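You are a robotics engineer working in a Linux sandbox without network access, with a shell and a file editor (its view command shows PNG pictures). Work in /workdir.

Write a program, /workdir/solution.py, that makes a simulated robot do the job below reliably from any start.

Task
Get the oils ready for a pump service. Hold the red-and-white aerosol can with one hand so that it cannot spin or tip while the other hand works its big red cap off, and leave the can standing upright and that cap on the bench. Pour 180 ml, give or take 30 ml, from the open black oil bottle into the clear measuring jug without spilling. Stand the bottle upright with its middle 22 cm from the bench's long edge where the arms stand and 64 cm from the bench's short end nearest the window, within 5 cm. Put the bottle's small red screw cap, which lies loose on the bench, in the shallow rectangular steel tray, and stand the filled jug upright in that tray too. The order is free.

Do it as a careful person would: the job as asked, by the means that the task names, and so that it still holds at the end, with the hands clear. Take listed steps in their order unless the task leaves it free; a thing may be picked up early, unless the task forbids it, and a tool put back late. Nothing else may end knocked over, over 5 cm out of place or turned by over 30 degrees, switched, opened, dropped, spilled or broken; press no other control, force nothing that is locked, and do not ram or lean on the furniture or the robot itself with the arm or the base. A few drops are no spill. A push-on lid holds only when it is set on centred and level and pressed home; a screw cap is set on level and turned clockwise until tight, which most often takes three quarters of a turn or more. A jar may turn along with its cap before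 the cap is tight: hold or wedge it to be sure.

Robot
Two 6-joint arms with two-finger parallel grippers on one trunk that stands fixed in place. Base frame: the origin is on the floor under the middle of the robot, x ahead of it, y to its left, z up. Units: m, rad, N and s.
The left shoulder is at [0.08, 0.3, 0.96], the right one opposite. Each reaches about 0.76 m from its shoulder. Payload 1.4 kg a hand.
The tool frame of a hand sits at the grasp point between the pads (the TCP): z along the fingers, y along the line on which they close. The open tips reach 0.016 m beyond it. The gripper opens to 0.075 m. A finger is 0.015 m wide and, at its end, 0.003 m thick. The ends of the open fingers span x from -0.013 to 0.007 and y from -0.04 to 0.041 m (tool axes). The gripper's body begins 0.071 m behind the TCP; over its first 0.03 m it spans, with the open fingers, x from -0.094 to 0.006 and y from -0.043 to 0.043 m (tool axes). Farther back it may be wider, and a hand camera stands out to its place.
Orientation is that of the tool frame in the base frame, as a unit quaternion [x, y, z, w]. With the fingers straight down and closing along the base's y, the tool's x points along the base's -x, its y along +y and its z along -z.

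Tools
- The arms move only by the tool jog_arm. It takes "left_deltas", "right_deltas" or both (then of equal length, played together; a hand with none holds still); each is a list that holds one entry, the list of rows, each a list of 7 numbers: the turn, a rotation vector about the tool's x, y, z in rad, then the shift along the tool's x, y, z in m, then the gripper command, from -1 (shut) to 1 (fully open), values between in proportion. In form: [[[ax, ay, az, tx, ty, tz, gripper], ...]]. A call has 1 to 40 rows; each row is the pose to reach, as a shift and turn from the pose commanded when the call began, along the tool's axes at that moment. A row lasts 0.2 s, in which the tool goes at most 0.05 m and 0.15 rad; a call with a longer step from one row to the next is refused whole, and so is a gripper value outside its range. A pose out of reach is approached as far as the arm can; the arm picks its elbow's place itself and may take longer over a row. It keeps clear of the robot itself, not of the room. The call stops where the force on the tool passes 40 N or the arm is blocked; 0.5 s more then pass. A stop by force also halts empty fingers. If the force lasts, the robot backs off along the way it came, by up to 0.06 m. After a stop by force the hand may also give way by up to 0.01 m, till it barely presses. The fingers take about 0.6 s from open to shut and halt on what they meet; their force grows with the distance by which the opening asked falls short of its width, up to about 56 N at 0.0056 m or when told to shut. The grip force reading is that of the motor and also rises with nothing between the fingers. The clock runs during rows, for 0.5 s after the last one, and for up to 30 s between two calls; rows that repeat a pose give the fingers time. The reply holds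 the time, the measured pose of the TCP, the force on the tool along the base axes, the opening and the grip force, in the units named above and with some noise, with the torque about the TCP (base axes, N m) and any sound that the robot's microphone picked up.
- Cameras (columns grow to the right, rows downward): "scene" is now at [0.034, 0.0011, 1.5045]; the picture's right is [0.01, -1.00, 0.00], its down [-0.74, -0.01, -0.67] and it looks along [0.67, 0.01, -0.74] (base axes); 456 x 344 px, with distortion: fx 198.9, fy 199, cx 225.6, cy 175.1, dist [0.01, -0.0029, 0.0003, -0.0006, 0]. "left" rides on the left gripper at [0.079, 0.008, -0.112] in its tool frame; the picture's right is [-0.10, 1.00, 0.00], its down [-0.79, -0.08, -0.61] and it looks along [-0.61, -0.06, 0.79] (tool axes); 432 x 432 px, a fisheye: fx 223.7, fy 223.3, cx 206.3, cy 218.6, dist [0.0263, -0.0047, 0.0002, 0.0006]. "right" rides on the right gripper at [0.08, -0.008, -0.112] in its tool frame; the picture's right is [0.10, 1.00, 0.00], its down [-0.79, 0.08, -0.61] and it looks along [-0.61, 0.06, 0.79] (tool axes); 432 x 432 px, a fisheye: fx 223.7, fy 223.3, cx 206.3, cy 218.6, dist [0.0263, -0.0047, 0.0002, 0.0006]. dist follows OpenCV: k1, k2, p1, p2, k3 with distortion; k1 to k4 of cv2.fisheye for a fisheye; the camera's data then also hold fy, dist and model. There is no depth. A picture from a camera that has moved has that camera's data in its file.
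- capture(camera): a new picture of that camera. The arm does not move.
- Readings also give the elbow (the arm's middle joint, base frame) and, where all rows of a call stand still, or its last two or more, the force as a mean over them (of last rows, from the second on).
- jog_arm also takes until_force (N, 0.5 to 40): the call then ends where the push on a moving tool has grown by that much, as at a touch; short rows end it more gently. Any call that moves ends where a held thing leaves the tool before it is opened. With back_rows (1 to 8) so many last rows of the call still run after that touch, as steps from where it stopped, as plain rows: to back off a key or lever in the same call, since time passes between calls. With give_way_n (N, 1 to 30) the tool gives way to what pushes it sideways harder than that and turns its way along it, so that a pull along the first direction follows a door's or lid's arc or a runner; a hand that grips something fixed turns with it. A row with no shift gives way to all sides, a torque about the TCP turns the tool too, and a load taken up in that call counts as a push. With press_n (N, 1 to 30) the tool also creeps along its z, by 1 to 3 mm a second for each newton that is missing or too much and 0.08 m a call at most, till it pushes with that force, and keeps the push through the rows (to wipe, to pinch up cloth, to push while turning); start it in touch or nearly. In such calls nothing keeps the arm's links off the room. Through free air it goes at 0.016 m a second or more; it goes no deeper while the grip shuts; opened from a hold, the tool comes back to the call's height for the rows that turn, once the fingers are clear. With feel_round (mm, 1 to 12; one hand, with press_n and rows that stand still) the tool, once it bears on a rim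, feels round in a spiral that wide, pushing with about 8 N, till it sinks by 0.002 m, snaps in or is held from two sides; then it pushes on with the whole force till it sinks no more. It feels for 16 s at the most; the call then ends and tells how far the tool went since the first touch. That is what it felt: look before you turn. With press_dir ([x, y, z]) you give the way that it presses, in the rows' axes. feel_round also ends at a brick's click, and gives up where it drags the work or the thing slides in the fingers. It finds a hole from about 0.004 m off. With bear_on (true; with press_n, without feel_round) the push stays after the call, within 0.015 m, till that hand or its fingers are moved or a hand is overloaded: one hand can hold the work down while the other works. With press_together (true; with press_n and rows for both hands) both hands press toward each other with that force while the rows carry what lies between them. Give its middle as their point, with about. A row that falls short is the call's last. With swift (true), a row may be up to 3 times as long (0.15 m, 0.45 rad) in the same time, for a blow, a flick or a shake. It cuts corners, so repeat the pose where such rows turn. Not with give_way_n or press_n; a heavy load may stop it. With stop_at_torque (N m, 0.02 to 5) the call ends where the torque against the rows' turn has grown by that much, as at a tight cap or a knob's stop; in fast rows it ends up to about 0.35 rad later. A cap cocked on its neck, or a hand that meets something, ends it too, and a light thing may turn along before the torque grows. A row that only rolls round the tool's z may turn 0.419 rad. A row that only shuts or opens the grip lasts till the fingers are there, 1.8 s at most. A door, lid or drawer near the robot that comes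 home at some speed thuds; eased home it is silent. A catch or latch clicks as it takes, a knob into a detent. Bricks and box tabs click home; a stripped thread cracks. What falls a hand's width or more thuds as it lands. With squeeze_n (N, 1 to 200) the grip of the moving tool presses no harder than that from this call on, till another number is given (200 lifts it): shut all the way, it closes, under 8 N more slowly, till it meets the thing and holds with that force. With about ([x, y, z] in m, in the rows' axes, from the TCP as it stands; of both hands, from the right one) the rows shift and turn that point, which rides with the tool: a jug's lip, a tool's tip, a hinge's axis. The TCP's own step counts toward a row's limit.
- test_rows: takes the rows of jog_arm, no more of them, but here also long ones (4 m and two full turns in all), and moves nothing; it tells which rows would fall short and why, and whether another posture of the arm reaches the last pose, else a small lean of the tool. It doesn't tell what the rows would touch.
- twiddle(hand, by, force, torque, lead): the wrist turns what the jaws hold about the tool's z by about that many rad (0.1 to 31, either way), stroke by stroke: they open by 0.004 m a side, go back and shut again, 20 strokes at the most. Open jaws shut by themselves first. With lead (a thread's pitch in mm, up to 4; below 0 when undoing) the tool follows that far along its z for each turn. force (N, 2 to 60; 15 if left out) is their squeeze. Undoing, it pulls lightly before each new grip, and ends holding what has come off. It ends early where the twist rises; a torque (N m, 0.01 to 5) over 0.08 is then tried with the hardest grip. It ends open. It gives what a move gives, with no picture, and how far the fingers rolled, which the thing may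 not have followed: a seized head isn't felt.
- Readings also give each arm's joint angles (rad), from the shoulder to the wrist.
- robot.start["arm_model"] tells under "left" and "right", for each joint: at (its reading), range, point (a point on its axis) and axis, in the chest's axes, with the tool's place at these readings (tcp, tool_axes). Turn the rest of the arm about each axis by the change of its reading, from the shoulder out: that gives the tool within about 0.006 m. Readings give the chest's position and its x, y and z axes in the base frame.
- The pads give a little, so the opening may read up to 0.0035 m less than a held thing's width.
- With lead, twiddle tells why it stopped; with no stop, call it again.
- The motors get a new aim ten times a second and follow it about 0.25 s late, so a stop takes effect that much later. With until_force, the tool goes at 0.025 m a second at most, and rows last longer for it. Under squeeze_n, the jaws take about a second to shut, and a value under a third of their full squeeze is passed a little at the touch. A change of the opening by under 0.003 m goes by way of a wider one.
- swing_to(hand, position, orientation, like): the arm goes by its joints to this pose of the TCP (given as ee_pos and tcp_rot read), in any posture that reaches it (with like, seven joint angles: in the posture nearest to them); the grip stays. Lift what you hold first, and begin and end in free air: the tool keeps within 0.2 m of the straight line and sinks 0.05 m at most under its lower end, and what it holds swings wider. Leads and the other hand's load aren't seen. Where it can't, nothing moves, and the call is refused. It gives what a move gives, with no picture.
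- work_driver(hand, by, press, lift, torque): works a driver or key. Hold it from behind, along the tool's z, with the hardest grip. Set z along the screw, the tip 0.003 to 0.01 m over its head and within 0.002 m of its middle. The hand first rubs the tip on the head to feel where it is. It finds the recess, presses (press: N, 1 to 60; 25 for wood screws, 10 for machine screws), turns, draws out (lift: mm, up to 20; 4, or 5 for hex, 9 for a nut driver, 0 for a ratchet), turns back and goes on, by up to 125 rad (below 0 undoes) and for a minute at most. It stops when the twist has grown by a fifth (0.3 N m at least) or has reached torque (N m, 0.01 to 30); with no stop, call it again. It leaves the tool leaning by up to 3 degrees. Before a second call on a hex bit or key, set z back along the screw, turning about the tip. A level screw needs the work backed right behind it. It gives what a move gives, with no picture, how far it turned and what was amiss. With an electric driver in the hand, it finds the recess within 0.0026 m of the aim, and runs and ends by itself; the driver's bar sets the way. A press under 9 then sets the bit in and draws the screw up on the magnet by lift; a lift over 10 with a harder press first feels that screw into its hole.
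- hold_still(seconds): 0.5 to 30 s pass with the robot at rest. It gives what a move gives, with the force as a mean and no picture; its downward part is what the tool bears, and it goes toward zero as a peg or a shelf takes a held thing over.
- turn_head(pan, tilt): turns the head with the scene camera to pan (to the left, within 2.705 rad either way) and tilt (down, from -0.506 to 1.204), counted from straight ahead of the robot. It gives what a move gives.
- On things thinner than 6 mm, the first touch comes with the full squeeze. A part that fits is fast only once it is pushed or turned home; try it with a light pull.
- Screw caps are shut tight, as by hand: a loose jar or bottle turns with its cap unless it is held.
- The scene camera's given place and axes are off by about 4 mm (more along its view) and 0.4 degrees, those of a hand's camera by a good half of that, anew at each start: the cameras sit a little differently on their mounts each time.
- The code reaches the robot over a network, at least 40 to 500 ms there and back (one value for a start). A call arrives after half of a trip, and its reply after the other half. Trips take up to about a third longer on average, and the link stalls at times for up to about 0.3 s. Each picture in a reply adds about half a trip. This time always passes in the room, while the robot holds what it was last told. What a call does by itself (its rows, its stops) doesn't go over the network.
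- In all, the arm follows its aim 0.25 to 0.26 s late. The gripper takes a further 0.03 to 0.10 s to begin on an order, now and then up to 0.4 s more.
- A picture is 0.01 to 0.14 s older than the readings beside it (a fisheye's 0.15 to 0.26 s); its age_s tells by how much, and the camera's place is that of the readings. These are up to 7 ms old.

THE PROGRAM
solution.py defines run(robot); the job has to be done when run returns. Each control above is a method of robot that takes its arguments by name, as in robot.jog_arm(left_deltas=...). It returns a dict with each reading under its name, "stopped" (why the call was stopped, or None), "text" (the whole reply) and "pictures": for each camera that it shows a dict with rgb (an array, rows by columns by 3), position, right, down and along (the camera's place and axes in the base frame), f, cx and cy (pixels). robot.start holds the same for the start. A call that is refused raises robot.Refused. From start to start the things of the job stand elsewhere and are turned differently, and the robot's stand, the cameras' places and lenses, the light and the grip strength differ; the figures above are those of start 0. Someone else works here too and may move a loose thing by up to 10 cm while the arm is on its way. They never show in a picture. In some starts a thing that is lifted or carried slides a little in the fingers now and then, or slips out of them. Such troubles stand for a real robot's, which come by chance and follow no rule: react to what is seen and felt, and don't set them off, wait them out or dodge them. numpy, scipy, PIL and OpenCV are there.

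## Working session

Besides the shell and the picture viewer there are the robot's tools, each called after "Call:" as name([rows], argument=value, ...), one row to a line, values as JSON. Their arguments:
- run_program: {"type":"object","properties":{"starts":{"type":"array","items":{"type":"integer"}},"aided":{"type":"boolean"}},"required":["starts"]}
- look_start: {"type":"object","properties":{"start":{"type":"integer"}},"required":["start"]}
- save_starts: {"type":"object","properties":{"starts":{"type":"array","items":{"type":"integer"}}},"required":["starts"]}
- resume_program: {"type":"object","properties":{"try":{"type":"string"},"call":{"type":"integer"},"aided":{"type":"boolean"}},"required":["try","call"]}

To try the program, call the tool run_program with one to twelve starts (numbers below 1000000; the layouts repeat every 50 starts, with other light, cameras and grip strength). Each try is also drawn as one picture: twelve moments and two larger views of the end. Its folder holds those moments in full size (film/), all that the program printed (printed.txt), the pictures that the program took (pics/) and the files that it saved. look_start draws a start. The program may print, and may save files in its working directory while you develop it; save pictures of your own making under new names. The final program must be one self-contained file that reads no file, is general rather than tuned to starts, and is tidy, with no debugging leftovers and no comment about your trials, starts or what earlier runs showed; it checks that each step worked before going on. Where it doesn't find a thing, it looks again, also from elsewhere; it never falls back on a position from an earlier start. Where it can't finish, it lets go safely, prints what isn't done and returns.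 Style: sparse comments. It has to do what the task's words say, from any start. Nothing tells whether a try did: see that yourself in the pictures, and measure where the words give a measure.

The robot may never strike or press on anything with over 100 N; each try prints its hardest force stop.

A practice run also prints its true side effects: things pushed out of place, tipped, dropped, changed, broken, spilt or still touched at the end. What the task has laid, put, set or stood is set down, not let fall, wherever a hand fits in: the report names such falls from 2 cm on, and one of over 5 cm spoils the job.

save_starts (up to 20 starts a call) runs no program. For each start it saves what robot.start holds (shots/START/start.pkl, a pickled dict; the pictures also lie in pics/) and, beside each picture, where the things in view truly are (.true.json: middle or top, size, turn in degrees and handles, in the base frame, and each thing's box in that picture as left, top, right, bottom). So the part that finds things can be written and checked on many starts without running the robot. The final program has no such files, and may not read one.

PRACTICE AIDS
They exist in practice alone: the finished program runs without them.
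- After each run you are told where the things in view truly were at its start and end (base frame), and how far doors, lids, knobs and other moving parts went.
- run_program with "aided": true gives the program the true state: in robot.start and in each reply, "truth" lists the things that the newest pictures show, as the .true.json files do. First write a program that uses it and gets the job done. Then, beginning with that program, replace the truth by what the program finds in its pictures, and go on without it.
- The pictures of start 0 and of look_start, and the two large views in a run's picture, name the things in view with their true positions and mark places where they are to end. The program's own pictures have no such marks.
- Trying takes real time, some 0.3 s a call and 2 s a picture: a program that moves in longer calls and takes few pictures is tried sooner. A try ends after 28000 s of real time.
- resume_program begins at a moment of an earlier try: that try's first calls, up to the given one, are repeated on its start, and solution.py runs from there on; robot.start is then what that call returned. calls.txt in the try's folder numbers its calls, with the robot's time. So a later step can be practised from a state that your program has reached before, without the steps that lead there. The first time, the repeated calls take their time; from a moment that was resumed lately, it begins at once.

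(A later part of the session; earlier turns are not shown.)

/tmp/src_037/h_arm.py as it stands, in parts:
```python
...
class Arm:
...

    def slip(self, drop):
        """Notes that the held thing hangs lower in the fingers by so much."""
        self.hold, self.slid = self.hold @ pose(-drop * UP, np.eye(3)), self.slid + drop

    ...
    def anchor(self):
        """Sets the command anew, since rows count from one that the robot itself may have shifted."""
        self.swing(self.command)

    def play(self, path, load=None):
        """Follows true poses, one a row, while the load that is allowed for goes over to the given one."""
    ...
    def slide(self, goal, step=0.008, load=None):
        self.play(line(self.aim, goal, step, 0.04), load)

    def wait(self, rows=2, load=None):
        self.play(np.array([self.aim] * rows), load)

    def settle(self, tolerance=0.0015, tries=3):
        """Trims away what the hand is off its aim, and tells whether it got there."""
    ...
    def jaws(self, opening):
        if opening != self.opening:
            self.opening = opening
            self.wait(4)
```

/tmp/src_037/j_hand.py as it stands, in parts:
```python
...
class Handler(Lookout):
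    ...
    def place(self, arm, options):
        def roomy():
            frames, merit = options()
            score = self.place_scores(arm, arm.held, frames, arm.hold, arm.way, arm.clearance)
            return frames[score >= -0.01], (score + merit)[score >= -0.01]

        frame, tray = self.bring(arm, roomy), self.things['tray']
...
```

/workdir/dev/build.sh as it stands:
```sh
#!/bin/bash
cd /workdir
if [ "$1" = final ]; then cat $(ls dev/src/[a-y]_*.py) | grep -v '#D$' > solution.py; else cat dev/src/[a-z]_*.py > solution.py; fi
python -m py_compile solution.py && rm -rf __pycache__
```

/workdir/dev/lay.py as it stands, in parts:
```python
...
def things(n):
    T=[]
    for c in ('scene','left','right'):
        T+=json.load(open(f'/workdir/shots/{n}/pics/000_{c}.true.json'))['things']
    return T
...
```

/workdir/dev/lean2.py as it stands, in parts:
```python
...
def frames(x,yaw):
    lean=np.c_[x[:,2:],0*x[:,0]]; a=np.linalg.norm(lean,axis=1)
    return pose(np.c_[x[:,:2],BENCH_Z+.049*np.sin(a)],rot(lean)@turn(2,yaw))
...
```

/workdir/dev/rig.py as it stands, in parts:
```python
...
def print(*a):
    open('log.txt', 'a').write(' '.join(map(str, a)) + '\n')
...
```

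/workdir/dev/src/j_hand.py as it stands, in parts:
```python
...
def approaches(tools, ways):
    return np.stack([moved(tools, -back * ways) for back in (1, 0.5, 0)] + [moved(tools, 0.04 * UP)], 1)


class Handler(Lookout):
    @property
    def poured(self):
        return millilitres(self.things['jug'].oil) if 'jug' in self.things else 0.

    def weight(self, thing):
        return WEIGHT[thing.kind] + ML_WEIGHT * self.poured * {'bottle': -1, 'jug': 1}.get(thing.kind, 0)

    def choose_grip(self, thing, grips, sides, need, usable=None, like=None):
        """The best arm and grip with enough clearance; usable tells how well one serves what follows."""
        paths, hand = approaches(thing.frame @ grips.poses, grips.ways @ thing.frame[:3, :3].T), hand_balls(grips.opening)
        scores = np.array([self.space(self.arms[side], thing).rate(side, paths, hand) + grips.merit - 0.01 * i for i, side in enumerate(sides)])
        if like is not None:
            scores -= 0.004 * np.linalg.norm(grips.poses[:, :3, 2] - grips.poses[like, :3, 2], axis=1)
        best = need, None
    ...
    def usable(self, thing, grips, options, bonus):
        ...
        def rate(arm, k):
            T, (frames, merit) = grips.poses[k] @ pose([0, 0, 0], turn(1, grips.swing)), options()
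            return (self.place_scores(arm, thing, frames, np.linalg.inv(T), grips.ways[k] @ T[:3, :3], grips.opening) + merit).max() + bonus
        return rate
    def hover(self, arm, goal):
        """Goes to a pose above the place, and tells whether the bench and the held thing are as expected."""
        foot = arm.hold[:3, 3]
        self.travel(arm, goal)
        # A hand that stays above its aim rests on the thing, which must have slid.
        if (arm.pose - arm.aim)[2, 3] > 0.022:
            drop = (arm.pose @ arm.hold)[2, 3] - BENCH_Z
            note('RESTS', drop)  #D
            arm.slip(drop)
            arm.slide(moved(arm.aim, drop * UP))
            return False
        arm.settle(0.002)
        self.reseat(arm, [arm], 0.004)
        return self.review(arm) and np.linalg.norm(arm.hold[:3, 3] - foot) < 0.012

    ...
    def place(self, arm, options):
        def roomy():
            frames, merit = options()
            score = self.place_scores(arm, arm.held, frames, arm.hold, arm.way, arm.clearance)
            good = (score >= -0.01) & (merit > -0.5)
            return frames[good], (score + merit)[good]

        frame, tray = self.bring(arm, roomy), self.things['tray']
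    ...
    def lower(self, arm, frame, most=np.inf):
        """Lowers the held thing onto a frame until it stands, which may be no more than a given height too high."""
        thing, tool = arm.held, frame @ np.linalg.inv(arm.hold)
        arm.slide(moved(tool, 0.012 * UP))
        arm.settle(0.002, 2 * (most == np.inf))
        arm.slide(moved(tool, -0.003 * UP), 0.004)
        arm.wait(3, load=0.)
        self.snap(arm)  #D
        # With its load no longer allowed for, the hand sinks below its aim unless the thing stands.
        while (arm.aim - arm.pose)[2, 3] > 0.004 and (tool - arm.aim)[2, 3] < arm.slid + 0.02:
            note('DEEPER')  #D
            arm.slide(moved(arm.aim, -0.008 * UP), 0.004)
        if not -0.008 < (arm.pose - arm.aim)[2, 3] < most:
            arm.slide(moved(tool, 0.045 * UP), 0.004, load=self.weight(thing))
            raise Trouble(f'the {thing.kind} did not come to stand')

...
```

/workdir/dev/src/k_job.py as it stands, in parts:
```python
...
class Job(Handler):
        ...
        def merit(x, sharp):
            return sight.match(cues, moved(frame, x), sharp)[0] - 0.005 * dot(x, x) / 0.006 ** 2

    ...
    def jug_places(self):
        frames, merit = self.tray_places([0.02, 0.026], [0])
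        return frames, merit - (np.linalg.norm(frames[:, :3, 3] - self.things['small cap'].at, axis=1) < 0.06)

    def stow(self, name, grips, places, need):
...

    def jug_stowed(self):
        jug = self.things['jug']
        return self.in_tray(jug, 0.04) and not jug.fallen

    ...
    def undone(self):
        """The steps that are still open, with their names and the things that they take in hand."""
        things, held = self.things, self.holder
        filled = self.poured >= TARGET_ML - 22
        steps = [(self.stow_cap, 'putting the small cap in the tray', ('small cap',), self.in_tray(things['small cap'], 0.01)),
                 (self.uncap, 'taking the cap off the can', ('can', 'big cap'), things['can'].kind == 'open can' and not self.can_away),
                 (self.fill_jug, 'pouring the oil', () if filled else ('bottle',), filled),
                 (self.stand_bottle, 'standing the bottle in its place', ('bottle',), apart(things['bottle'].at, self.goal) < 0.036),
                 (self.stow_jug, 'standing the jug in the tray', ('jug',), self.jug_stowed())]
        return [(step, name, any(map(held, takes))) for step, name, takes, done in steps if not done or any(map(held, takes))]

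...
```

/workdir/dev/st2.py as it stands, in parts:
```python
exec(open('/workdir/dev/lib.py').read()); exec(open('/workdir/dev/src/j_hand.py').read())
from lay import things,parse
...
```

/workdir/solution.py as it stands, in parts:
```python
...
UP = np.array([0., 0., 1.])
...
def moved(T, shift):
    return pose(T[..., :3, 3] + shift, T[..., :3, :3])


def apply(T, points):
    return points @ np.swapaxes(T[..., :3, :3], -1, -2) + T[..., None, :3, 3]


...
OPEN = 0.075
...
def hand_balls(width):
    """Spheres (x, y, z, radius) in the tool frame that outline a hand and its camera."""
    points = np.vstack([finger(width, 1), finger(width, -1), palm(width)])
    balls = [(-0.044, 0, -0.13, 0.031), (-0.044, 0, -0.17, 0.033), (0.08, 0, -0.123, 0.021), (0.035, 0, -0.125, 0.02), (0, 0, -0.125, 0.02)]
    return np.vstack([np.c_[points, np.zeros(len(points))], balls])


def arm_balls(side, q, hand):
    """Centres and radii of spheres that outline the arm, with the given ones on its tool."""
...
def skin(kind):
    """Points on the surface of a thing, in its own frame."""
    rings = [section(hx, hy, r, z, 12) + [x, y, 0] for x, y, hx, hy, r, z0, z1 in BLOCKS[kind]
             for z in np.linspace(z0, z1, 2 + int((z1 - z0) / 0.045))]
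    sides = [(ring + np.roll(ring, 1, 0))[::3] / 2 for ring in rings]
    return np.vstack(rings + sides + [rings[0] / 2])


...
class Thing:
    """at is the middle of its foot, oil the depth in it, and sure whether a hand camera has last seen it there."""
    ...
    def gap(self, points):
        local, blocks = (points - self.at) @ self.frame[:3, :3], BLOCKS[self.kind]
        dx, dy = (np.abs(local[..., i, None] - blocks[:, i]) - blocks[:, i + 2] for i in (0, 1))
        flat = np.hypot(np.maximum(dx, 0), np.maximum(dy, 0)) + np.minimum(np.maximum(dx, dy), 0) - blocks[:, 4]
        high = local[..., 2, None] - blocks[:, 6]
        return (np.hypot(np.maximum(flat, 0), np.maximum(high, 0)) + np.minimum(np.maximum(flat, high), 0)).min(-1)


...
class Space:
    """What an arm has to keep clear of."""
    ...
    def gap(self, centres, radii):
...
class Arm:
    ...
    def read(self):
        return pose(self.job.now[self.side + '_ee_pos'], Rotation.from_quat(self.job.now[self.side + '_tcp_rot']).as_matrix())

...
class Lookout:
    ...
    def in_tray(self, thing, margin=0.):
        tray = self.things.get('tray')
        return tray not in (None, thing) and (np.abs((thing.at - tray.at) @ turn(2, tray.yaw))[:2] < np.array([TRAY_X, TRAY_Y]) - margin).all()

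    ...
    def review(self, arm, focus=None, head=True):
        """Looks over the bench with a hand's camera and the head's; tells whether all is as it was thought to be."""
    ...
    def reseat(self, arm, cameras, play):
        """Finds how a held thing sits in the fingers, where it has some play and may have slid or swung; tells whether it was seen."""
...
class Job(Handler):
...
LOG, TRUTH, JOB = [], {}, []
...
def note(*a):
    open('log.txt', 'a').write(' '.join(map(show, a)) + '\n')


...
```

```bash
cd /workdir; export OMP_NUM_THREADS=1 OPENBLAS_NUM_THREADS=1; python - <<'E'
import sys
sys.path.insert(0,'dev'); from sub import sub
sub('j_hand.py', """            good = (score >= -0.01) & (merit > -0.5)
            return frames[good], (score + merit)[good]
""", """            return frames[score >= -0.01], (score + merit)[score >= -0.01]
""")
sub('k_job.py', """        return frames, merit - (np.linalg.norm(frames[:, :3, 3] - self.things['small cap'].at, axis=1) < 0.06)
""", """        clear = np.linalg.norm(frames[:, :3, 3] - self.things['small cap'].at, axis=1) > 0.066
        return frames[clear], merit[clear]
""")
sub('j_hand.py', "grips.opening) + merit).max() + bonus", "grips.opening) + merit).max(initial=-1) + bonus")
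sub('k_job.py', """    def jug_stowed(self):""", """    def cap_stowed(self):
        return self.in_tray(self.things['small cap'], 0.01) and (self.jug_stowed() or len(self.jug_places()[0]))

    def jug_stowed(self):""")
sub('k_job.py', "('small cap',), self.in_tray(things['small cap'], 0.01))", "('small cap',), self.cap_stowed())")
E
dev/build.sh; python - <<'E'
import os; os.chdir('/tmp')
exec(open('/workdir/solution.py').read())
E0=np.zeros((0,4,4)); sp=Space([Thing('tray',np.array([.5,.3,.78]))],arm_balls('right',np.array([0,.3,1.5,1,0,0.]),hand_balls(OPEN)))
s=sp.rate('left',approaches(E0,E0[:,:3,:3]@UP),hand_balls(.04)); print(s, sp.gap(apply(E0[s>0],skin('jug')),0))
E
(timeout 500 python dev/fake.py "list(range(0,50,2))" a q > /tmp/fa.txt &) ; timeout 500 python dev/fake.py "list(range(1,50,2))" b q > /tmp/fb.txt; sleep 5; cat /tmp/fa.txt /tmp/fb.txt | cut -c1-220 | sed 's/can[0-9]* //; s/jug[0-9]* //; s/ [0-9]*s$//' | tr '\n' ';'
```

```text
[] []
0 ok+y tleN21 cUFbjU;2 ok tleN21 cUFbj;4 ok+y+r cUFbcj;6 ok tleN22 cUFbj;8 ok tleN21 cUFbj;10 ok tleN21 cUFbj;12 ok+y tleN21 cUFbjU;14 ok tleN21 cUFbj;16 ok+y cUFbcjU;18 ok tleN33 cUFbj;20 ok+y cUFbcjU;22 ok cUFbj;24 ok+y+r cUFbcjU;26 ok+y cUFbjU;28 ok tleN21 cUFbj;30 ok cUFbj;32 ok tleN22 cUFbj;34 ok+y+r tleN21 cUFbcj;36 ok+y(0.62) cUFbjU;38 ok+y cUFbjU;40 ok+y+r tleN21 cUFbcjU;42 ok(0.62) cUFbj;44 ok+y cUFbjU;46 ok+y tleN21 cUFbjU;48 ok tleN21 cUFbj;1 ok tleN21 cUFbj;3 ok tleN21 cUFbj;5 ok tleN21 cUFbj;7 ok tleN21 cUFbj;9 ok+y tleN21 cUFbjU;11 ok+y cUFbjU;13 ok+y tleN21 cUFbjU;15 ok tleN21 cUFbj;17 ok cUFbj;19 ok cUFbj;21 ok tleN21 cUFbj;23 ok tleN21 cUFbj;25 ok+y tleN21 cUFbcjU;27 ok+y cUFbcjU;29 ok+y+r tleN21 cUFbcjU;31 ok tleN21 cUFbj;33 ok tleN21 cUFbj;35 ok cUFbj;37 ok+y cUFbcjU;39 ok cUFbj;41 ok+y tleN21 cUFbcj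;43 ok cUFbj;45 ok cUFbj;47 ok+y tleN21 cUFbjU;49 ok+y+r tleN21 cUFbcjU;
```

```bash
cd /workdir; cat > dev/hook_slide.py <<'E'


_take, _grips = Job.take_can, can_grips
def _high():
    g = _grips(); return replace(g, poses=moved(g.poses, 0.018 * UP))
def take_can(self, need):
    global can_grips
    if abs(self.things['can'].at[1] + .274) < .008: return _take(self, need)
    can_grips = _high
    try: arm = _take(self, need)
    finally: can_grips = _grips
    arm.slid += 0.018
    return arm
Job.take_can = take_can
E
dev/build.sh; cat dev/hook_slide.py >> solution.py; python -m py_compile solution.py; rm -rf __pycache__
```

```text
(no output)
```

Call:
run_program(starts=[44,42,40,92], aided=true)

```text
start 44: the program ran to its end; ended at 751 s after 374 calls; force stops 0; side effects: none; picture: runs/039_start44/film.png
truly, at the start (base frame, m): penetrating oil can middle [0.455, -0.274, 0.861], turned 159.0 degrees; motor oil bottle middle [0.48, -0.141, 0.891], turned 143.0 degrees; measuring jug middle [0.457, 0.219, 0.852], turned 170.0 degrees; front strip of the bench top [0.465, -0.04, 0.78], turned -90.0 degrees; lid middle [0.45, 0.02, 0.791], turned -90.0 degrees; steel parts tray middle [0.437, 0.408, 0.791], turned 156.0 degrees; steel parts tray top [0.437, 0.408, 0.782], turned 156.0 degrees; lid middle [0.455, -0.274, 0.933], turned 159.0 degrees; 24 mm spanner middle [0.63, -0.372, 0.787], turned -88.0 degrees; short T-spanner middle [0.694, 0.51, 0.786], turned 18.0 degrees
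truly, at the end (base frame, m): penetrating oil can middle [0.452, -0.272, 0.861], turned 157.0 degrees; motor oil bottle middle [0.565, -0.12, 0.891], turned 142.0 degrees; measuring jug middle [0.407, 0.426, 0.854], turned 158.0 degrees; front strip of the bench top [0.465, -0.04, 0.78], turned -90.0 degrees; lid middle [0.486, 0.388, 0.792], turned -113.0 degrees; steel parts tray middle [0.437, 0.408, 0.791], turned 157.0 degrees; steel parts tray top [0.437, 0.408, 0.782], turned 157.0 degrees; primer bulb middle [0.545, 0.738, 0.873], slid to -0.0 (shut 0.0, open 0.006)
truly, parts that move: primer bulb slides from 0 (shut) to 6 (open) mm: -0 at the start, -0 to -0 on the way, -0 at the end; clutch rotor turns from 0 (shut) to 360 (open) degrees: -0 at the start, -0 to -0 on the way, -0 at the end; choke lever turns from 0 (shut) to 60 (open) degrees: 0 at the start, 0 to 0 on the way, 0 at the end; clutch rotor turns from 0 (shut) to 360 (open) degrees: -0 at the start, -0 to -0 on the way, -0 at the end; clutch drum turns from 0 (shut) to 360 (open) degrees: 0 at the start, 0 to 0 on the way, 0 at the end; clutch rotor turns from 0 (shut) to 360 (open) degrees: 0 at the start, 0 to 0 on the way, 0 at the end
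The jug holds about 177 ml.

start 42: the program ran to its end; ended at 686 s after 427 calls; force stops 0; side effects: none; picture: runs/039_start42/film.png
truly, at the start (base frame, m): penetrating oil can middle [0.537, -0.329, 0.861], turned 180.0 degrees; motor oil bottle middle [0.611, -0.001, 0.891], turned -164.0 degrees; measuring jug middle [0.568, 0.135, 0.852], turned 175.0 degrees; front strip of the bench top [0.515, -0.04, 0.78], turned -90.0 degrees; lid middle [0.5, 0.02, 0.791], turned -90.0 degrees; steel parts tray middle [0.673, 0.295, 0.791], turned -4.0 degrees; steel parts tray top [0.673, 0.295, 0.782], turned -4.0 degrees; lid middle [0.537, -0.329, 0.933], turned 180.0 degrees; 24 mm spanner middle [0.68, -0.372, 0.787], turned -88.0 degrees; short T-spanner middle [0.744, 0.51, 0.786], turned 18.0 degrees; clutch rotor middle [0.625, 0.675, 0.84], turned to -0.0 degrees (shut 0.0, open 360.0)
truly, at the end (base frame, m): penetrating oil can middle [0.53, -0.325, 0.861], turned 179.0 degrees; motor oil bottle middle [0.603, -0.117, 0.891], turned -178.0 degrees; measuring jug middle [0.683, 0.306, 0.854], turned 132.0 degrees; front strip of the bench top [0.515, -0.04, 0.78], turned -90.0 degrees; lid middle [0.612, 0.301, 0.792], turned -109.0 degrees; steel parts tray middle [0.673, 0.295, 0.791], turned -4.0 degrees; steel parts tray top [0.673, 0.295, 0.782], turned -4.0 degrees
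truly, parts that move: clutch rotor turns from 0 (shut) to 360 (open) degrees: -0 at the start, -0 to -0 on the way, -0 at the end; clutch drum turns from 0 (shut) to 360 (open) degrees: 0 at the start, 0 to 0 on the way, 0 at the end; primer bulb slides from 0 (shut) to 6 (open) mm: -0 at the start, -0 to -0 on the way, -0 at the end
The jug holds about 179 ml.

start 40: the program ran to its end; ended at 729 s after 424 calls; force stops 0; side effects: none; picture: runs/039_start40/film.png
truly, at the start (base frame, m): penetrating oil can middle [0.331, -0.226, 0.861], turned 141.0 degrees; motor oil bottle middle [0.458, -0.156, 0.891], turned -178.0 degrees; measuring jug middle [0.442, 0.03, 0.852], turned -12.0 degrees; front strip of the bench top [0.415, -0.14, 0.78], turned -90.0 degrees; lid middle [0.4, -0.08, 0.791], turned -90.0 degrees; steel parts tray middle [0.411, 0.252, 0.791], turned -62.0 degrees; steel parts tray top [0.411, 0.252, 0.782], turned -62.0 degrees; lid middle [0.331, -0.226, 0.933], turned 141.0 degrees; 24 mm spanner middle [0.58, -0.472, 0.787], turned -88.0 degrees; short T-spanner middle [0.644, 0.41, 0.786], turned 18.0 degrees; clutch rotor middle [0.525, 0.575, 0.84], turned to -0.0 degrees (shut 0.0, open 360.0); stripped engine middle [0.551, 0.597, 0.844], turned -90.0 degrees; primer bulb middle [0.495, 0.638, 0.873], slid to -0.0 (shut 0.0, open 0.006); loose clutch middle [0.746, 0.221, 0.785], turned -90.0 degrees; choke lever middle [0.537, 0.671, 0.893], turned to 0.0 degrees (shut 0.0, open 60.0); clutch drum middle [0.793, 0.364, 0.825], turned to 0.0 degrees (shut 0.0, open 360.0)
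truly, at the end (base frame, m): penetrating oil can middle [0.328, -0.225, 0.861], turned 140.0 degrees; motor oil bottle middle [0.518, -0.22, 0.891], turned -129.0 degrees; measuring jug middle [0.415, 0.279, 0.854], turned 7.0 degrees; front strip of the bench top [0.415, -0.14, 0.78], turned -90.0 degrees; lid middle [0.435, 0.205, 0.792], turned -119.0 degrees; steel parts tray middle [0.411, 0.252, 0.791], turned -63.0 degrees; steel parts tray top [0.411, 0.252, 0.782], turned -63.0 degrees; primer bulb middle [0.495, 0.638, 0.873], slid to -0.0 (shut 0.0, open 0.006); choke lever middle [0.537, 0.671, 0.893], turned to 0.0 degrees (shut 0.0, open 60.0); clutch rotor middle [0.525, 0.575, 0.84], turned to -0.0 degrees (shut 0.0, open 360.0); stripped engine middle [0.551, 0.597, 0.844], turned -90.0 degrees
truly, parts that move: clutch rotor turns from 0 (shut) to 360 (open) degrees: -0 at the start, -0 to -0 on the way, -0 at the end; primer bulb slides from 0 (shut) to 6 (open) mm: -0 at the start, -0 to -0 on the way, -0 at the end; choke lever turns from 0 (shut) to 60 (open) degrees: 0 at the start, 0 to 0 on the way, 0 at the end; clutch drum turns from 0 (shut) to 360 (open) degrees: 0 at the start, 0 to 0 on the way, 0 at the end; clutch rotor turns from 0 (shut) to 360 (open) degrees: -0 at the start, -0 to -0 on the way, -0 at the end; clutch rotor turns from 0 (shut) to 360 (open) degrees: 0 at the start, 0 to 0 on the way, 0 at the end
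The jug holds about 180 ml.

start 92: the program ran to its end; ended at 695 s after 372 calls; force stops 0; side effects: none; picture: runs/039_start92/film.png
truly, at the start (base frame, m): penetrating oil can middle [0.537, -0.329, 0.861], turned 180.0 degrees; motor oil bottle middle [0.611, -0.001, 0.891], turned -164.0 degrees; measuring jug middle [0.568, 0.135, 0.852], turned 175.0 degrees; front strip of the bench top [0.515, -0.04, 0.78], turned -90.0 degrees; lid middle [0.5, 0.02, 0.791], turned -90.0 degrees; steel parts tray middle [0.673, 0.295, 0.791], turned -4.0 degrees; steel parts tray top [0.673, 0.295, 0.782], turned -4.0 degrees; lid middle [0.537, -0.329, 0.933], turned 180.0 degrees; 24 mm spanner middle [0.68, -0.372, 0.787], turned -88.0 degrees; short T-spanner middle [0.744, 0.51, 0.786], turned 18.0 degrees; clutch rotor middle [0.625, 0.675, 0.84], turned to -0.0 degrees (shut 0.0, open 360.0)
truly, at the end (base frame, m): penetrating oil can middle [0.532, -0.325, 0.861], turned -180.0 degrees; motor oil bottle middle [0.607, -0.128, 0.891], turned 179.0 degrees; measuring jug middle [0.684, 0.3, 0.854], turned 141.0 degrees; front strip of the bench top [0.515, -0.04, 0.78], turned -90.0 degrees; lid middle [0.613, 0.3, 0.792], turned -108.0 degrees; steel parts tray middle [0.673, 0.295, 0.791], turned -4.0 degrees; steel parts tray top [0.673, 0.295, 0.782], turned -4.0 degrees
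truly, parts that move: clutch rotor turns from 0 (shut) to 360 (open) degrees: -0 at the start, -0 to -0 on the way, -0 at the end; clutch drum turns from 0 (shut) to 360 (open) degrees: 0 at the start, 0 to 0 on the way, 0 at the end
The jug holds about 184 ml.
```

```bash
cd /workdir; for r in runs/039_*; do echo "## $r"; grep -h "regrip\|closed again\|TROUBLE\|RESTS\|closed big\|HEARD\|STOP" $r/log.txt | grep -v '~\|^view' | cut -c1-130; done; grep "^pour " runs/039_start40/log.txt | awk '{printf "%s/%s/%s ", $2,$3,$4}' | cut -c1-900
```

```text
## runs/039_start40
TROUBLE no room to take the small cap yet (attempt stow_cap)
TROUBLE no room to pull the cap on the bench yet (attempt uncap take_can take_can)
regrip? 0.01543 0.002109
closed again can 0.0651
closed big cap 0.0652
HEARD pop
## runs/039_start42
regrip? 0.01759 -0.003613
closed again can 0.0652
closed big cap 0.0646
HEARD pop
TROUBLE no room to set the jug down (attempt stow_jug stow place bring)
## runs/039_start44
TROUBLE no room to pull the cap on the bench yet (attempt uncap take_can take_can)
HEARD pop
HEARD snap
regrip? -4.853e-05 -0.001464
closed big cap 0.0642
HEARD pop
## runs/039_start92
regrip? 0.0192 -0.004171
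closed again can 0.065
closed big cap 0.065
HEARD pop
plan/0.08285/(1.047 269.7/76/0 271.2/78/0 272.6/80/0 274/82/0 275.5/84/0 276.9/86/0 278.1/87/0 279.4/88/0 280.7/89/0 282/90/0 283.2/91/0 284.4/92/0 285.9/93/32.12 287.3/93.76/47.45 288.5/93.97/64.7 289.8/94.65/83 291.1/95.12/103.3 292.3/95.52/125.6 293.5/95.52/138.8 294.7/95.52/150.1 295.9/95.52/161.4 297.2/95.52/170.9 300.9/74/180.5 
```

```bash
cd /workdir; grep -n "HEARD" runs/039_start44/log.txt; n=$(grep -n "closed can" runs/039_start44/log.txt | head -1 | cut -d: -f1); sed -n "$((n-1)),$((n+48))p" runs/039_start44/log.txt | cut -c1-190; echo; n=$(grep -n "closed jug" runs/039_start42/log.txt | head -1 | cut -d: -f1); sed -n "$((n-12)),\$p" runs/039_start42/log.txt | grep "grip jug\|seat\|place jug\|TROUBLE\|closed" | grep -v '~\|^view' | cut -c1-170
```

```text
506:HEARD pop
511:HEARD snap
595:HEARD pop
   ~ r jaws.wait 508.3 [447.8 -269.4 877.8] e [-1.1 -0.3 0.6 0.1 -0.2 -0.3] F (-1.1 1 0.7) w 0.0648  
closed can 0.0648
   ~ r heave.slide 510.3 [446.0 -271.7 886.0] e [1.2 1.8 1.9 0.4 -1.3 -0.2] F (1.6 1.1 -6.3) w 0.0648  
   ~ r heave.slide 511.7 [444.9 -271.9 894.6] e [2.3 2.0 3.2 0.5 -1.5 0.1] F (-0.3 -0.1 -5.9) w 0.0648  
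   ~ r settle.wait 513.5 [449.8 -271.4 906.8] e [-2.6 1.6 -9.0 -0.5 1.8 0.6] F (0 0.2 -0.2) w 0.0648  
   ~ r settle.wait 514.7 [449.8 -270.1 906.2] e [-2.6 0.3 -8.4 -0.5 1.8 0.5] F (-2 -0.6 2.3) w 0.0648  
view 88 right lift.reseat (can [3.4 -8.8 -24.2] tilt 0)
spot can [1.9 -4.9 -26.5 0.0 -0.0] 0.14/0.45 [87.5 87.0 87.3 88.1 -35.0]
   ~ r lower.slide 517 [442.4 -264.4 908.6] e [2.9 -0.6 7.7 0.4 -1.1 -0.2] F (1.4 -0.4 -1.6) w 0.0648  
   ~ r settle.wait 518.2 [444.4 -264.0 915.6] e [0.9 -1.0 0.7 0.0 -0.2 -0.2] F (-2.3 -2.7 -3.2) w 0.0648  pop
HEARD pop
   ~ r lower.slide 519.8 [447.4 -263.5 906.4] e [-2.1 -1.5 -5.1 -0.6 1.5 0.2] F (1.1 0.7 2.7) w 0.0648  
   ~ r lower.wait 521.2 [447.5 -263.1 905.9] e [-2.2 -1.9 -4.6 -0.6 1.5 0.2] F (-1.6 0 4.6) w 0.0648  
view 89 right set_down.lower (can [1.3 -3.3 2.6] tilt 0)
   ~ r jaws.wait 523.4 [446.7 -263.1 903.9] e [-1.4 -1.9 -2.6 -0.5 1.4 -0.2] F (-0.5 -0.2 2) w 0.075  snap
HEARD snap
   ~ r let_go.slide 526.1 [360.1 -212.8 906.2] e [-1.4 -2.2 -2.3 -0.7 0.4 -0.4] F (3.6 -0.7 -4.1) w 0.075  
   ~ rS set_down.let_go 527.1 [360.1 -212.8 906.2] e [-1.4 -2.2 -2.3 -0.7 0.4 -0.4] F (0.1 -0.6 0.9) w 0.075  
view 90 right lift.set_down
grip can 0.0308 (right 15)
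overlook 1.054 0.27 0.8
   ~ r travel.follow 537 [411.9 -259.1 1019.4] e [7.7 -64.4 -13.0 21.8 23.3 45.4] F (-3.2 -1.2 -2.5) w 0.075  
   ~ r travel.follow 545.6 [419.7 -324.6 1006.4] e [-0.1 1.1 -0.0 -0.1 -0.2 0.2] F (4.2 -0.5 0.4) w 0.075  
   ~ r overlook.wait 546.6 [419.7 -324.1 1006.2] e [-0.2 0.6 0.2 -0.0 -0.2 0.1] F (7 -3.2 3) w 0.075  
view 91 right pick.review
   match 0.461
register [-1.4 0.5 -1.2 0.1 -0.2 0.2]
   far 0.33/1.00<-4 7 0>
   can 0.42/1.00<-4 7 0> shift [0.6 5.8 0.0] trust 1
   far 0.39/0.57<-18 -14 1 43d>
   bottle 0.39/0.57<-18 -14 1 43d> shift [-7.1 -19.5 0.0] trust 0.5
view 92 scene pick.review
   bottle 0.47/1.00<-9 7 1 8d> shift [2.0 1.3 0.0] trust 0
   small cap 0.62/1.00<-9 1 1> shift [2.9 -0.7 0.0] trust 0
   tray 0.42/0.91<-14 3 0 -0d> shift [0.3 2.2 0.0] trust 0
   jug 0.42/1.00<-9 -1 1 -0d> shift [1.9 -4.5 0.0] trust 0
review
grip can 0.03025 (right 15)
   ~ r travel.follow 557.6 [412.8 -337.9 1024.9] e [-44.6 9.9 -142.2 9.8 -10.8 -0.6] F (3.3 -2.6 3.7) w 0.075  
   ~ r travel.follow 564.2 [366.8 -327.4 882.6] e [1.4 -0.6 0.1 -0.4 -0.2 -0.1] F (0.2 -1.2 0.5) w 0.075  
   ~ r settle.wait 565.4 [366.6 -327.3 881.9] e [1.6 -0.7 0.8 -0.4 -0.4 -0.1] F (-0.7 -0.1 2.5) w 0.075  
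   ~ r settle.wait 566.6 [368.4 -328.2 881.9] e [-0.2 0.2 0.8 0.1 0.1 0.2] F (-0.5 -0.1 -2) w 0.075  
   ~ r reach.wait 567.6 [368.4 -328.3 881.8] e [-0.2 0.2 0.9 0.2 -0.0 0.1] F (-1.2 0.1 0.1) w 0.075  
view 93 right reach.confirm
   can 0.42/1.00<-1 13 -5> shift [3.0 6.6 -4.7] trust 1
   ~ r reach.slide 569.3 [373.5 -321.5 877.3] e [-2.4 0.1 0.7 0.6 0.1 0.3] F (-0.9 -2.2 2.9) w 0.075  
   ~ r reach.slide 571.5 [416.9 -288.5 877.8] e [-2.1 0.6 0.2 0.7 0.3 0.2] F (-1.8 -0.7 3.4) w 0.075  
   ~ r settle.wait 572.7 [419.3 -289.3 880.6] e [-4.5 1.4 -2.6 0.2 1.0 0.7] F (0.6 -0.5 2.3) w 0.075  
   ~ r settle.wait 573.9 [414.3 -286.9 875.8] e [0.5 -1.0 2.2 -0.4 -0.6 -0.3] F (1.4 1.4 -2.3) w 0.075  
   ~ r settle.wait 575.1 [414.1 -287.1 876.0] e [0.7 -0.8 2.0 -0.2 -0.4 -0.3] F (1.3 0 -3.5) w 0.075  

closed jug 0.0055
place jug 0.04 [440.7 80.6 780.0]
TROUBLE no room to set the jug down (attempt stow_jug stow place bring)
grip jug 0.0335 (left 106)
grip jug 0.0335 (left 106)
closed jug 0.0071
place jug 0.0164 [681.6 292.3 782.0]
```

```bash
cd /workdir; export OMP_NUM_THREADS=1 OPENBLAS_NUM_THREADS=1; python - <<'E'
import sys
sys.path.insert(0,'dev'); from sub import sub
sub('h_arm.py', """    def slip(self, drop):""", """    @property
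    def on_cap(self):
        \"\"\"Whether the can has slid so far that lifting it could pull its cap off.\"\"\"
        return self.held.kind == 'can' and self.slid > 0.008

    def slip(self, drop):""")
sub('j_hand.py', """            arm.slide(moved(arm.aim, drop * UP))
            return False
        arm.settle(0.002)
        self.reseat(arm, [arm], 0.004)
        return self.review(arm) and""", """            if not arm.on_cap:
                arm.slide(moved(arm.aim, drop * UP))
            return arm.on_cap
        arm.settle(0.002)
        self.reseat(arm, [arm], 0.004)
        return arm.on_cap or self.review(arm) and""")
sub('j_hand.py', """        arm.slide(moved(tool, 0.012 * UP))
        arm.settle(0.002, 2 * (most == np.inf))
""", """        if arm.on_cap:
            arm.trim = np.zeros(6)
        else:
            arm.slide(moved(tool, 0.012 * UP))
            arm.settle(0.002, 2 * (most == np.inf))
""")
E
cat > dev/hook_slide.py <<'E'


_travel, HOOK, _undone = Job.travel, [], Job.undone
def travel(self, arm, goal):
    _travel(self, arm, goal)
    if arm.held is not None and arm.held.kind == 'can' and not HOOK:
        HOOK.append(1); load = arm.load; D = 0.006 if self.end > -.83 else 0.025
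        note('HOOK', D)
        arm.slide(moved(goal, -0.022 * UP), 0.004); arm.wait(3, load=0.); arm.jaws(OPEN); arm.anchor()
        arm.slide(moved(goal, D * UP)); arm.settle(); arm.jaws(0.); arm.play(np.array([goal] * 4), load)
        note('HOOK done')
Job.travel = travel
Job.undone = lambda self: [s for s in _undone(self) if s[0] == self.uncap]
E
dev/build.sh; cat dev/hook_slide.py >> solution.py; python -m py_compile solution.py; rm -rf __pycache__
```

```text
(no output)
```

Call:
run_program(starts=[43,45,48,39], aided=true)

```text
start 43: the program ran to its end; ended at 310 s after 143 calls; force stops 0; side effects: none; picture: runs/040_start43/film.png
truly, at the start (base frame, m): penetrating oil can middle [0.473, -0.366, 0.861], turned -143.0 degrees; motor oil bottle middle [0.619, -0.158, 0.891], turned -174.0 degrees; measuring jug middle [0.616, 0.063, 0.852], turned 3.0 degrees; front strip of the bench top [0.515, -0.14, 0.78], turned -90.0 degrees; lid middle [0.5, -0.08, 0.791], turned -90.0 degrees; steel parts tray middle [0.524, 0.232, 0.791], turned -10.0 degrees; steel parts tray top [0.524, 0.232, 0.782], turned -10.0 degrees; lid middle [0.473, -0.366, 0.933], turned -143.0 degrees; clutch rotor middle [0.625, 0.575, 0.84], turned to -0.0 degrees (shut 0.0, open 360.0); short T-spanner middle [0.744, 0.41, 0.786], turned 18.0 degrees; primer bulb middle [0.595, 0.638, 0.873], slid to -0.0 (shut 0.0, open 0.006); stripped engine middle [0.651, 0.597, 0.844], turned -90.0 degrees; 24 mm spanner middle [0.68, -0.472, 0.787], turned -88.0 degrees; choke lever middle [0.637, 0.671, 0.893], turned to 0.0 degrees (shut 0.0, open 60.0)
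truly, at the end (base frame, m): penetrating oil can middle [0.475, -0.366, 0.861], turned -144.0 degrees; motor oil bottle middle [0.619, -0.158, 0.891], turned -174.0 degrees; measuring jug middle [0.616, 0.063, 0.852], turned 3.0 degrees; front strip of the bench top [0.515, -0.14, 0.78], turned -90.0 degrees; lid middle [0.5, -0.08, 0.791], turned -90.0 degrees; steel parts tray middle [0.524, 0.232, 0.791], turned -10.0 degrees; steel parts tray top [0.524, 0.232, 0.782], turned -10.0 degrees
truly, parts that move: clutch rotor turns from 0 (shut) to 360 (open) degrees: -0 at the start, -0 to -0 on the way, -0 at the end; primer bulb slides from 0 (shut) to 6 (open) mm: -0 at the start, -0 to -0 on the way, -0 at the end; choke lever turns from 0 (shut) to 60 (open) degrees: 0 at the start, 0 to 0 on the way, 0 at the end
The jug holds about 0 ml.

start 45: the program ran to its end; ended at 381 s after 166 calls; force stops 0; side effects: none; picture: runs/040_start45/film.png
truly, at the start (base frame, m): penetrating oil can middle [0.56, -0.383, 0.861], turned 91.0 degrees; motor oil bottle middle [0.654, -0.108, 0.891], turned -9.0 degrees; measuring jug middle [0.591, 0.106, 0.852], turned 26.0 degrees; front strip of the bench top [0.515, -0.09, 0.78], turned -90.0 degrees; lid middle [0.5, -0.03, 0.791], turned -90.0 degrees; steel parts tray middle [0.478, 0.311, 0.791], turned 22.0 degrees; steel parts tray top [0.478, 0.311, 0.782], turned 22.0 degrees; lid middle [0.56, -0.383, 0.933], turned 91.0 degrees; short T-spanner middle [0.744, 0.46, 0.786], turned 18.0 degrees; 24 mm spanner middle [0.68, -0.422, 0.787], turned -88.0 degrees; clutch rotor middle [0.625, 0.625, 0.84], turned to -0.0 degrees (shut 0.0, open 360.0); stripped engine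 middle [0.651, 0.647, 0.844], turned -90.0 degrees; primer bulb middle [0.595, 0.688, 0.873], slid to -0.0 (shut 0.0, open 0.006)
truly, at the end (base frame, m): penetrating oil can middle [0.556, -0.381, 0.861], turned 93.0 degrees; motor oil bottle middle [0.654, -0.108, 0.891], turned -9.0 degrees; measuring jug middle [0.591, 0.106, 0.852], turned 26.0 degrees; front strip of the bench top [0.515, -0.09, 0.78], turned -90.0 degrees; lid middle [0.5, -0.03, 0.791], turned -90.0 degrees; steel parts tray middle [0.478, 0.311, 0.791], turned 22.0 degrees; steel parts tray top [0.478, 0.311, 0.782], turned 22.0 degrees
truly, parts that move: clutch rotor turns from 0 (shut) to 360 (open) degrees: -0 at the start, -0 to -0 on the way, -0 at the end; primer bulb slides from 0 (shut) to 6 (open) mm: -0 at the start, -0 to -0 on the way, -0 at the end; choke lever turns from 0 (shut) to 60 (open) degrees: 0 at the start, 0 to 0 on the way, 0 at the end
The jug holds about 0 ml.

start 48: the program ran to its end; ended at 1032 s after 345 calls; force stops 0; side effects: lubricant tipped; lubricant was pushed out of place; picture: runs/040_start48/film.png
truly, at the start (base frame, m): penetrating oil can middle [0.537, -0.168, 0.861], turned -163.0 degrees; motor oil bottle middle [0.376, -0.131, 0.891], turned -167.0 degrees; measuring jug middle [0.511, 0.057, 0.852], turned -88.0 degrees; front strip of the bench top [0.415, -0.09, 0.78], turned -90.0 degrees; lid middle [0.4, -0.03, 0.791], turned -90.0 degrees; steel parts tray middle [0.564, 0.266, 0.791], turned 168.0 degrees; steel parts tray top [0.564, 0.266, 0.782], turned 168.0 degrees; lid middle [0.537, -0.168, 0.933], turned -163.0 degrees; 24 mm spanner middle [0.58, -0.422, 0.787], turned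 -88.0 degrees; short T-spanner middle [0.644, 0.46, 0.786], turned 18.0 degrees; clutch rotor middle [0.525, 0.625, 0.84], turned to -0.0 degrees (shut 0.0, open 360.0); loose clutch middle [0.746, 0.271, 0.785], turned -90.0 degrees; stripped engine middle [0.551, 0.647, 0.844], turned -90.0 degrees; clutch drum middle [0.793, 0.414, 0.825], turned to 0.0 degrees (shut 0.0, open 360.0); long T-spanner middle [0.802, -0.064, 0.796], turned 16.0 degrees; small screwdriver middle [0.695, -0.001, 0.786], turned 162.0 degrees
truly, at the end (base frame, m): penetrating oil can middle [0.476, -0.023, 0.813], turned -135.0 degrees; motor oil bottle middle [0.376, -0.131, 0.891], turned -167.0 degrees; measuring jug middle [0.518, 0.051, 0.852], turned -75.0 degrees; front strip of the bench top [0.415, -0.09, 0.78], turned -90.0 degrees; lid middle [0.398, -0.035, 0.791], turned -93.0 degrees; steel parts tray middle [0.564, 0.266, 0.791], turned 168.0 degrees; steel parts tray top [0.564, 0.266, 0.782], turned 168.0 degrees; primer bulb middle [0.495, 0.688, 0.873], slid to -0.0 (shut 0.0, open 0.006); clutch rotor middle [0.525, 0.625, 0.84], turned to -0.0 degrees (shut 0.0, open 360.0); stripped engine middle [0.551, 0.647, 0.844], turned -90.0 degrees
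truly, parts that move: clutch rotor turns from 0 (shut) to 360 (open) degrees: -0 at the start, -0 to -0 on the way, -0 at the end; clutch drum turns from 0 (shut) to 360 (open) degrees: 0 at the start, 0 to 0 on the way, 0 at the end; primer bulb slides from 0 (shut) to 6 (open) mm: -0 at the start, -0 to -0 on the way, -0 at the end; choke lever turns from 0 (shut) to 60 (open) degrees: 0 at the start, 0 to 0 on the way, 0 at the end; clutch rotor turns from 0 (shut) to 360 (open) degrees: -0 at the start, -0 to -0 on the way, -0 at the end; clutch rotor turns from 0 (shut) to 360 (open) degrees: 0 at the start, 0 to 0 on the way, 0 at the end
Not done: taking the cap off the can.
Not seen standing in its place at the end: the can.
The jug holds about 0 ml.

start 39: the program ran to its end; ended at 318 s after 147 calls; force stops 0; side effects: none; picture: runs/040_start39/film.png
truly, at the start (base frame, m): penetrating oil can middle [0.395, -0.15, 0.861], turned 79.0 degrees; motor oil bottle middle [0.525, -0.132, 0.891], turned 81.0 degrees; measuring jug middle [0.527, 0.072, 0.852], turned -174.0 degrees; front strip of the bench top [0.465, -0.09, 0.78], turned -90.0 degrees; lid middle [0.45, -0.03, 0.791], turned -90.0 degrees; steel parts tray middle [0.445, 0.305, 0.791], turned -126.0 degrees; steel parts tray top [0.445, 0.305, 0.782], turned -126.0 degrees; lid middle [0.395, -0.15, 0.933], turned 79.0 degrees; 24 mm spanner middle [0.63, -0.422, 0.787], turned -88.0 degrees; clutch rotor middle [0.575, 0.625, 0.84], turned to -0.0 degrees (shut 0.0, open 360.0); stripped engine middle [0.601, 0.647, 0.844], turned -90.0 degrees; primer bulb middle [0.545, 0.688, 0.873], slid to -0.0 (shut 0.0, open 0.006); loose clutch middle [0.796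, 0.271, 0.785], turned -90.0 degrees
truly, at the end (base frame, m): penetrating oil can middle [0.393, -0.154, 0.861], turned 80.0 degrees; motor oil bottle middle [0.525, -0.132, 0.891], turned 81.0 degrees; measuring jug middle [0.527, 0.072, 0.852], turned -174.0 degrees; front strip of the bench top [0.465, -0.09, 0.78], turned -90.0 degrees; lid middle [0.45, -0.03, 0.791], turned -90.0 degrees; steel parts tray middle [0.445, 0.305, 0.791], turned -126.0 degrees; steel parts tray top [0.445, 0.305, 0.782], turned -126.0 degrees; primer bulb middle [0.545, 0.688, 0.873], slid to -0.0 (shut 0.0, open 0.006)
truly, parts that move: clutch rotor turns from 0 (shut) to 360 (open) degrees: -0 at the start, -0 to -0 on the way, -0 at the end; primer bulb slides from 0 (shut) to 6 (open) mm: -0 at the start, -0 to -0 on the way, -0 at the end; clutch drum turns from 0 (shut) to 360 (open) degrees: 0 at the start, 0 to 0 on the way, 0 at the end
The jug holds about 0 ml.
```

```bash
cd /workdir; dev/build.sh final; for r in $(ls -d runs/04*); do echo "## $r"; sed -n '/^HOOK 0/,$p' $r/log.txt | grep -h "HOOK\|regrip\|closed \|TROUBLE\|RESTS\|DEEPER\|HEARD\|STOP\|^spot\|tilt" | grep -v '   ~' | head -24 | cut -c1-110; done
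```

```text
## runs/040_start39
HOOK 0.006
HOOK done
HEARD pop
view 17 right hover.reseat (can [3.4 4.1 -24.5] tilt 1)
spot can [1.4 0.7 -25.2 -0.1 -0.1] 0.16/0.51 [121.5 128.8 128.9 127.3 -32.3]
view 18 right present_can.lower (can [1.6 3.2 -0.4] tilt 1)
regrip? 0.02471 0.0004229
HEARD snap
closed again can 0.0657
view 19 right check_hold.reseat (can [2.1 3.2 0.9] tilt 0)
spot can [-1.1 -0.2 1.2 -0.1 -0.3] 0.27/0.60 [266.9 267.0 262.4 -35.0 8.1]
view 20 left pull_cap.sight_cap (can [3.0 3.9 -0.4] tilt 0)
view 21 left pull_cap.sight_cap (can [3.0 4.0 -0.4] tilt 0)
view 22 left uncap.pull_cap (can [3.0 4.0 -0.4] tilt 0)
closed big cap 0.0646
HEARD pop
view 23 left uncap.pull_cap (big cap [-7.9 3.1 -7.7] tilt 1) (open can [3.1 4.6 -1.1] tilt 1)
view 24 left hover.reseat (big cap [-16.7 9.8 -2.4] tilt 2) (open can [2.9 4.6 -1.1] tilt 1)
spot big cap [2.8 3.5 1.4 0.1 0.0] 0.31/0.63 [304.9 301.8 304.0 180.0 -35.0]
view 25 left hover.review (big cap [-13.1 7.0 -3.9] tilt 2) (open can [2.9 4.6 -1.1] tilt 1)
view 26 scene hover.review (big cap [-13.1 7.0 -3.9] tilt 2) (open can [2.9 4.6 -1.1] tilt 1)
view 27 left hover.reseat (big cap [-16.0 7.5 -3.6] tilt 2) (open can [2.8 3.7 -1.1] tilt 1)
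spot big cap [0.1 0.2 0.4 0.0 0.1] 0.36/0.63 [361.1 359.9 351.3 359.3 -35.0]
view 28 left hover.review (big cap [-15.8 7.4 -4.0] tilt 2) (open can [2.8 3.7 -1.1] tilt 1)
## runs/040_start43
HOOK 0.025
HEARD pop
HOOK done
RESTS 0.04534
view 17 right present_can.lower (can [7.1 -6.4 -0.2] tilt 4)
regrip? 0.05027 0.002172
closed again can 0.0642
view 18 right check_hold.reseat (can [6.5 -6.5 -0.1] tilt 0)
spot can [-1.5 3.0 -0.3 -0.1 -0.0] 0.13/0.37 [119.8 119.5 -12.2 99.7 46.1]
view 19 left pull_cap.sight_cap (can [7.7 -3.3 0.3] tilt 0)
view 20 left pull_cap.sight_cap (can [7.7 -3.3 0.3] tilt 0)
view 21 left uncap.pull_cap (can [7.7 -3.3 0.3] tilt 0)
closed big cap 0.0648
view 22 left uncap.pull_cap (big cap [-0.3 -1.4 -5.0] tilt 4) (open can [7.6 -3.9 0.4] tilt 0)
view 23 left hover.reseat (big cap [0.5 -0.5 1.1] tilt 4) (open can [7.5 -3.0 0.4] tilt 0)
spot big cap [-2.1 0.9 -0.1 0.4 -0.3] 0.33/0.64 [324.1 331.2 331.5 9.8 3.9]
view 24 left hover.review (big cap [-1.6 0.4 1.2] tilt 4) (open can [7.5 -3.0 0.4] tilt 0)
view 25 scene hover.review (big cap [-1.6 0.4 1.2] tilt 4) (open can [7.5 -3.0 0.4] tilt 0)
view 26 left hover.reseat (big cap [-1.2 0.5 -0.1] tilt 4) (open can [7.6 -3.0 0.4] tilt 0)
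spot big cap [-1.7 1.8 0.7 -0.0 0.1] 0.31/0.65 [308.3 303.2 300.9 -35.0 -35.0]
view 27 left hover.review (big cap [-2.9 2.3 -0.9] tilt 4) (open can [7.6 -3.0 0.4] tilt 0)
view 28 scene hover.review (big cap [-2.9 2.3 -0.9] tilt 4) (open can [7.6 -3.0 0.4] tilt 0)
view 29 left set_down.lower (big cap [-3.0 3.1 0.0] tilt 5) (open can [7.5 -3.0 0.4] tilt 0)
view 30 left place.set_down (open can [7.5 -3.0 0.4] tilt 0)
## runs/040_start45
HOOK 0.006
HOOK done
view 17 right hover.reseat (can [4.7 -5.0 -30.0] tilt 0)
spot can [-1.6 3.4 -32.1 0.2 0.1] 0.20/0.45 [20.9 158.9 155.5 158.5 -35.0]
view 18 right present_can.lower (can [6.2 -1.3 -0.0] tilt 1)
regrip? 0.03331 2.444e-05
closed again can 0.0648
view 19 right check_hold.reseat (can [5.8 -0.5 3.5] tilt 0)
spot can [1.1 -1.1 3.3 -0.3 -0.3] 0.22/0.52 [218.5 218.7 202.8 18.9 42.4]
view 20 left pull_cap.sight_cap (can [6.3 -1.9 0.1] tilt 0)
view 21 left pull_cap.sight_cap (can [6.3 -1.9 0.1] tilt 0)
view 22 left uncap.pull_cap (can [6.3 -1.9 0.1] tilt 0)
closed big cap 0.0648
HEARD pop
view 23 left uncap.pull_cap (big cap [5.4 -1.9 -0.7] tilt 0) (open can [6.5 -1.8 0.1] tilt 0)
view 24 left hover.reseat (big cap [11.8 1.5 -3.7] tilt 1) (open can [6.5 -1.8 0.1] tilt 0)
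spot big cap [-2.5 4.2 0.1 0.1 -0.2] 0.36/0.62 [349.1 348.0 343.7 -35.0 -35.0]
view 25 left hover.review (big cap [7.0 2.7 -3.8] tilt 1) (open can [6.5 -1.8 0.1] tilt 0)
view 26 scene hover.review (big cap [6.0 2.7 -3.8] tilt 1) (open can [6.5 -1.8 0.1] tilt 0)
view 27 left hover.reseat (big cap [9.8 1.1 -0.2] tilt 1) (open can [6.5 -1.8 0.1] tilt 0)
spot big cap [-1.2 0.3 -0.3 -0.3 -0.0] 0.35/0.64 [345.0 345.5 339.5 -35.0 -35.0]
view 28 left hover.review (big cap [8.7 0.5 0.1] tilt 1) (open can [6.5 -1.8 0.1] tilt 0)
view 29 scene hover.review (big cap [8.7 1.5 0.1] tilt 1) (open can [6.5 -1.8 0.1] tilt 0)
view 30 left set_down.lower (big cap [10.5 2.5 0.2] tilt 1) (open can [6.5 -1.8 0.1] tilt 0)
## runs/040_start48
HOOK 0.006
HEARD thud
HOOK done
view 17 right check_hold.reseat (can [106.2 -84.8 -211.5] tilt 90)
spot can [0.0 0.0 0.0 0.0 0.0] 0.00/0.39 [-0.0 -0.0 -0.3 -35.0 -35.0]
view 18 left pull_cap.sight_cap (can [106.0 -85.1 -211.7] tilt 90)
TROUBLE the big cap was not seen on the can (attempt uncap pull_cap sight_cap)
TROUBLE the can was not found (attempt uncap take_can pick clear_doubts)
TROUBLE the can was not found (attempt uncap take_can pick clear_doubts)
TROUBLE the can was not found (attempt uncap take_can pick clear_doubts)
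TROUBLE the can was not found (attempt uncap take_can pick clear_doubts)
TROUBLE the can was not found (attempt uncap take_can pick clear_doubts)
```

```bash
cd /workdir; dev/build.sh final; wc -l solution.py; grep -c "note(\|TRUTH\|truth\|open(\|#D\|traceback\|pickle\|HOOK" solution.py; tail -5 solution.py; rm -rf /tmp/src_041; cp -r dev/src /tmp/src_041; cp solution.py /tmp/solution_041.py
```

```text
2165 solution.py
0
        print(f'Not done: {name}.')
    for name, thing in job.things.items():
        if not thing.sure:
            print(f'Not seen standing in its place at the end: the {name}.')
    print(f'The jug holds about {job.poured:.0f} ml.')
```

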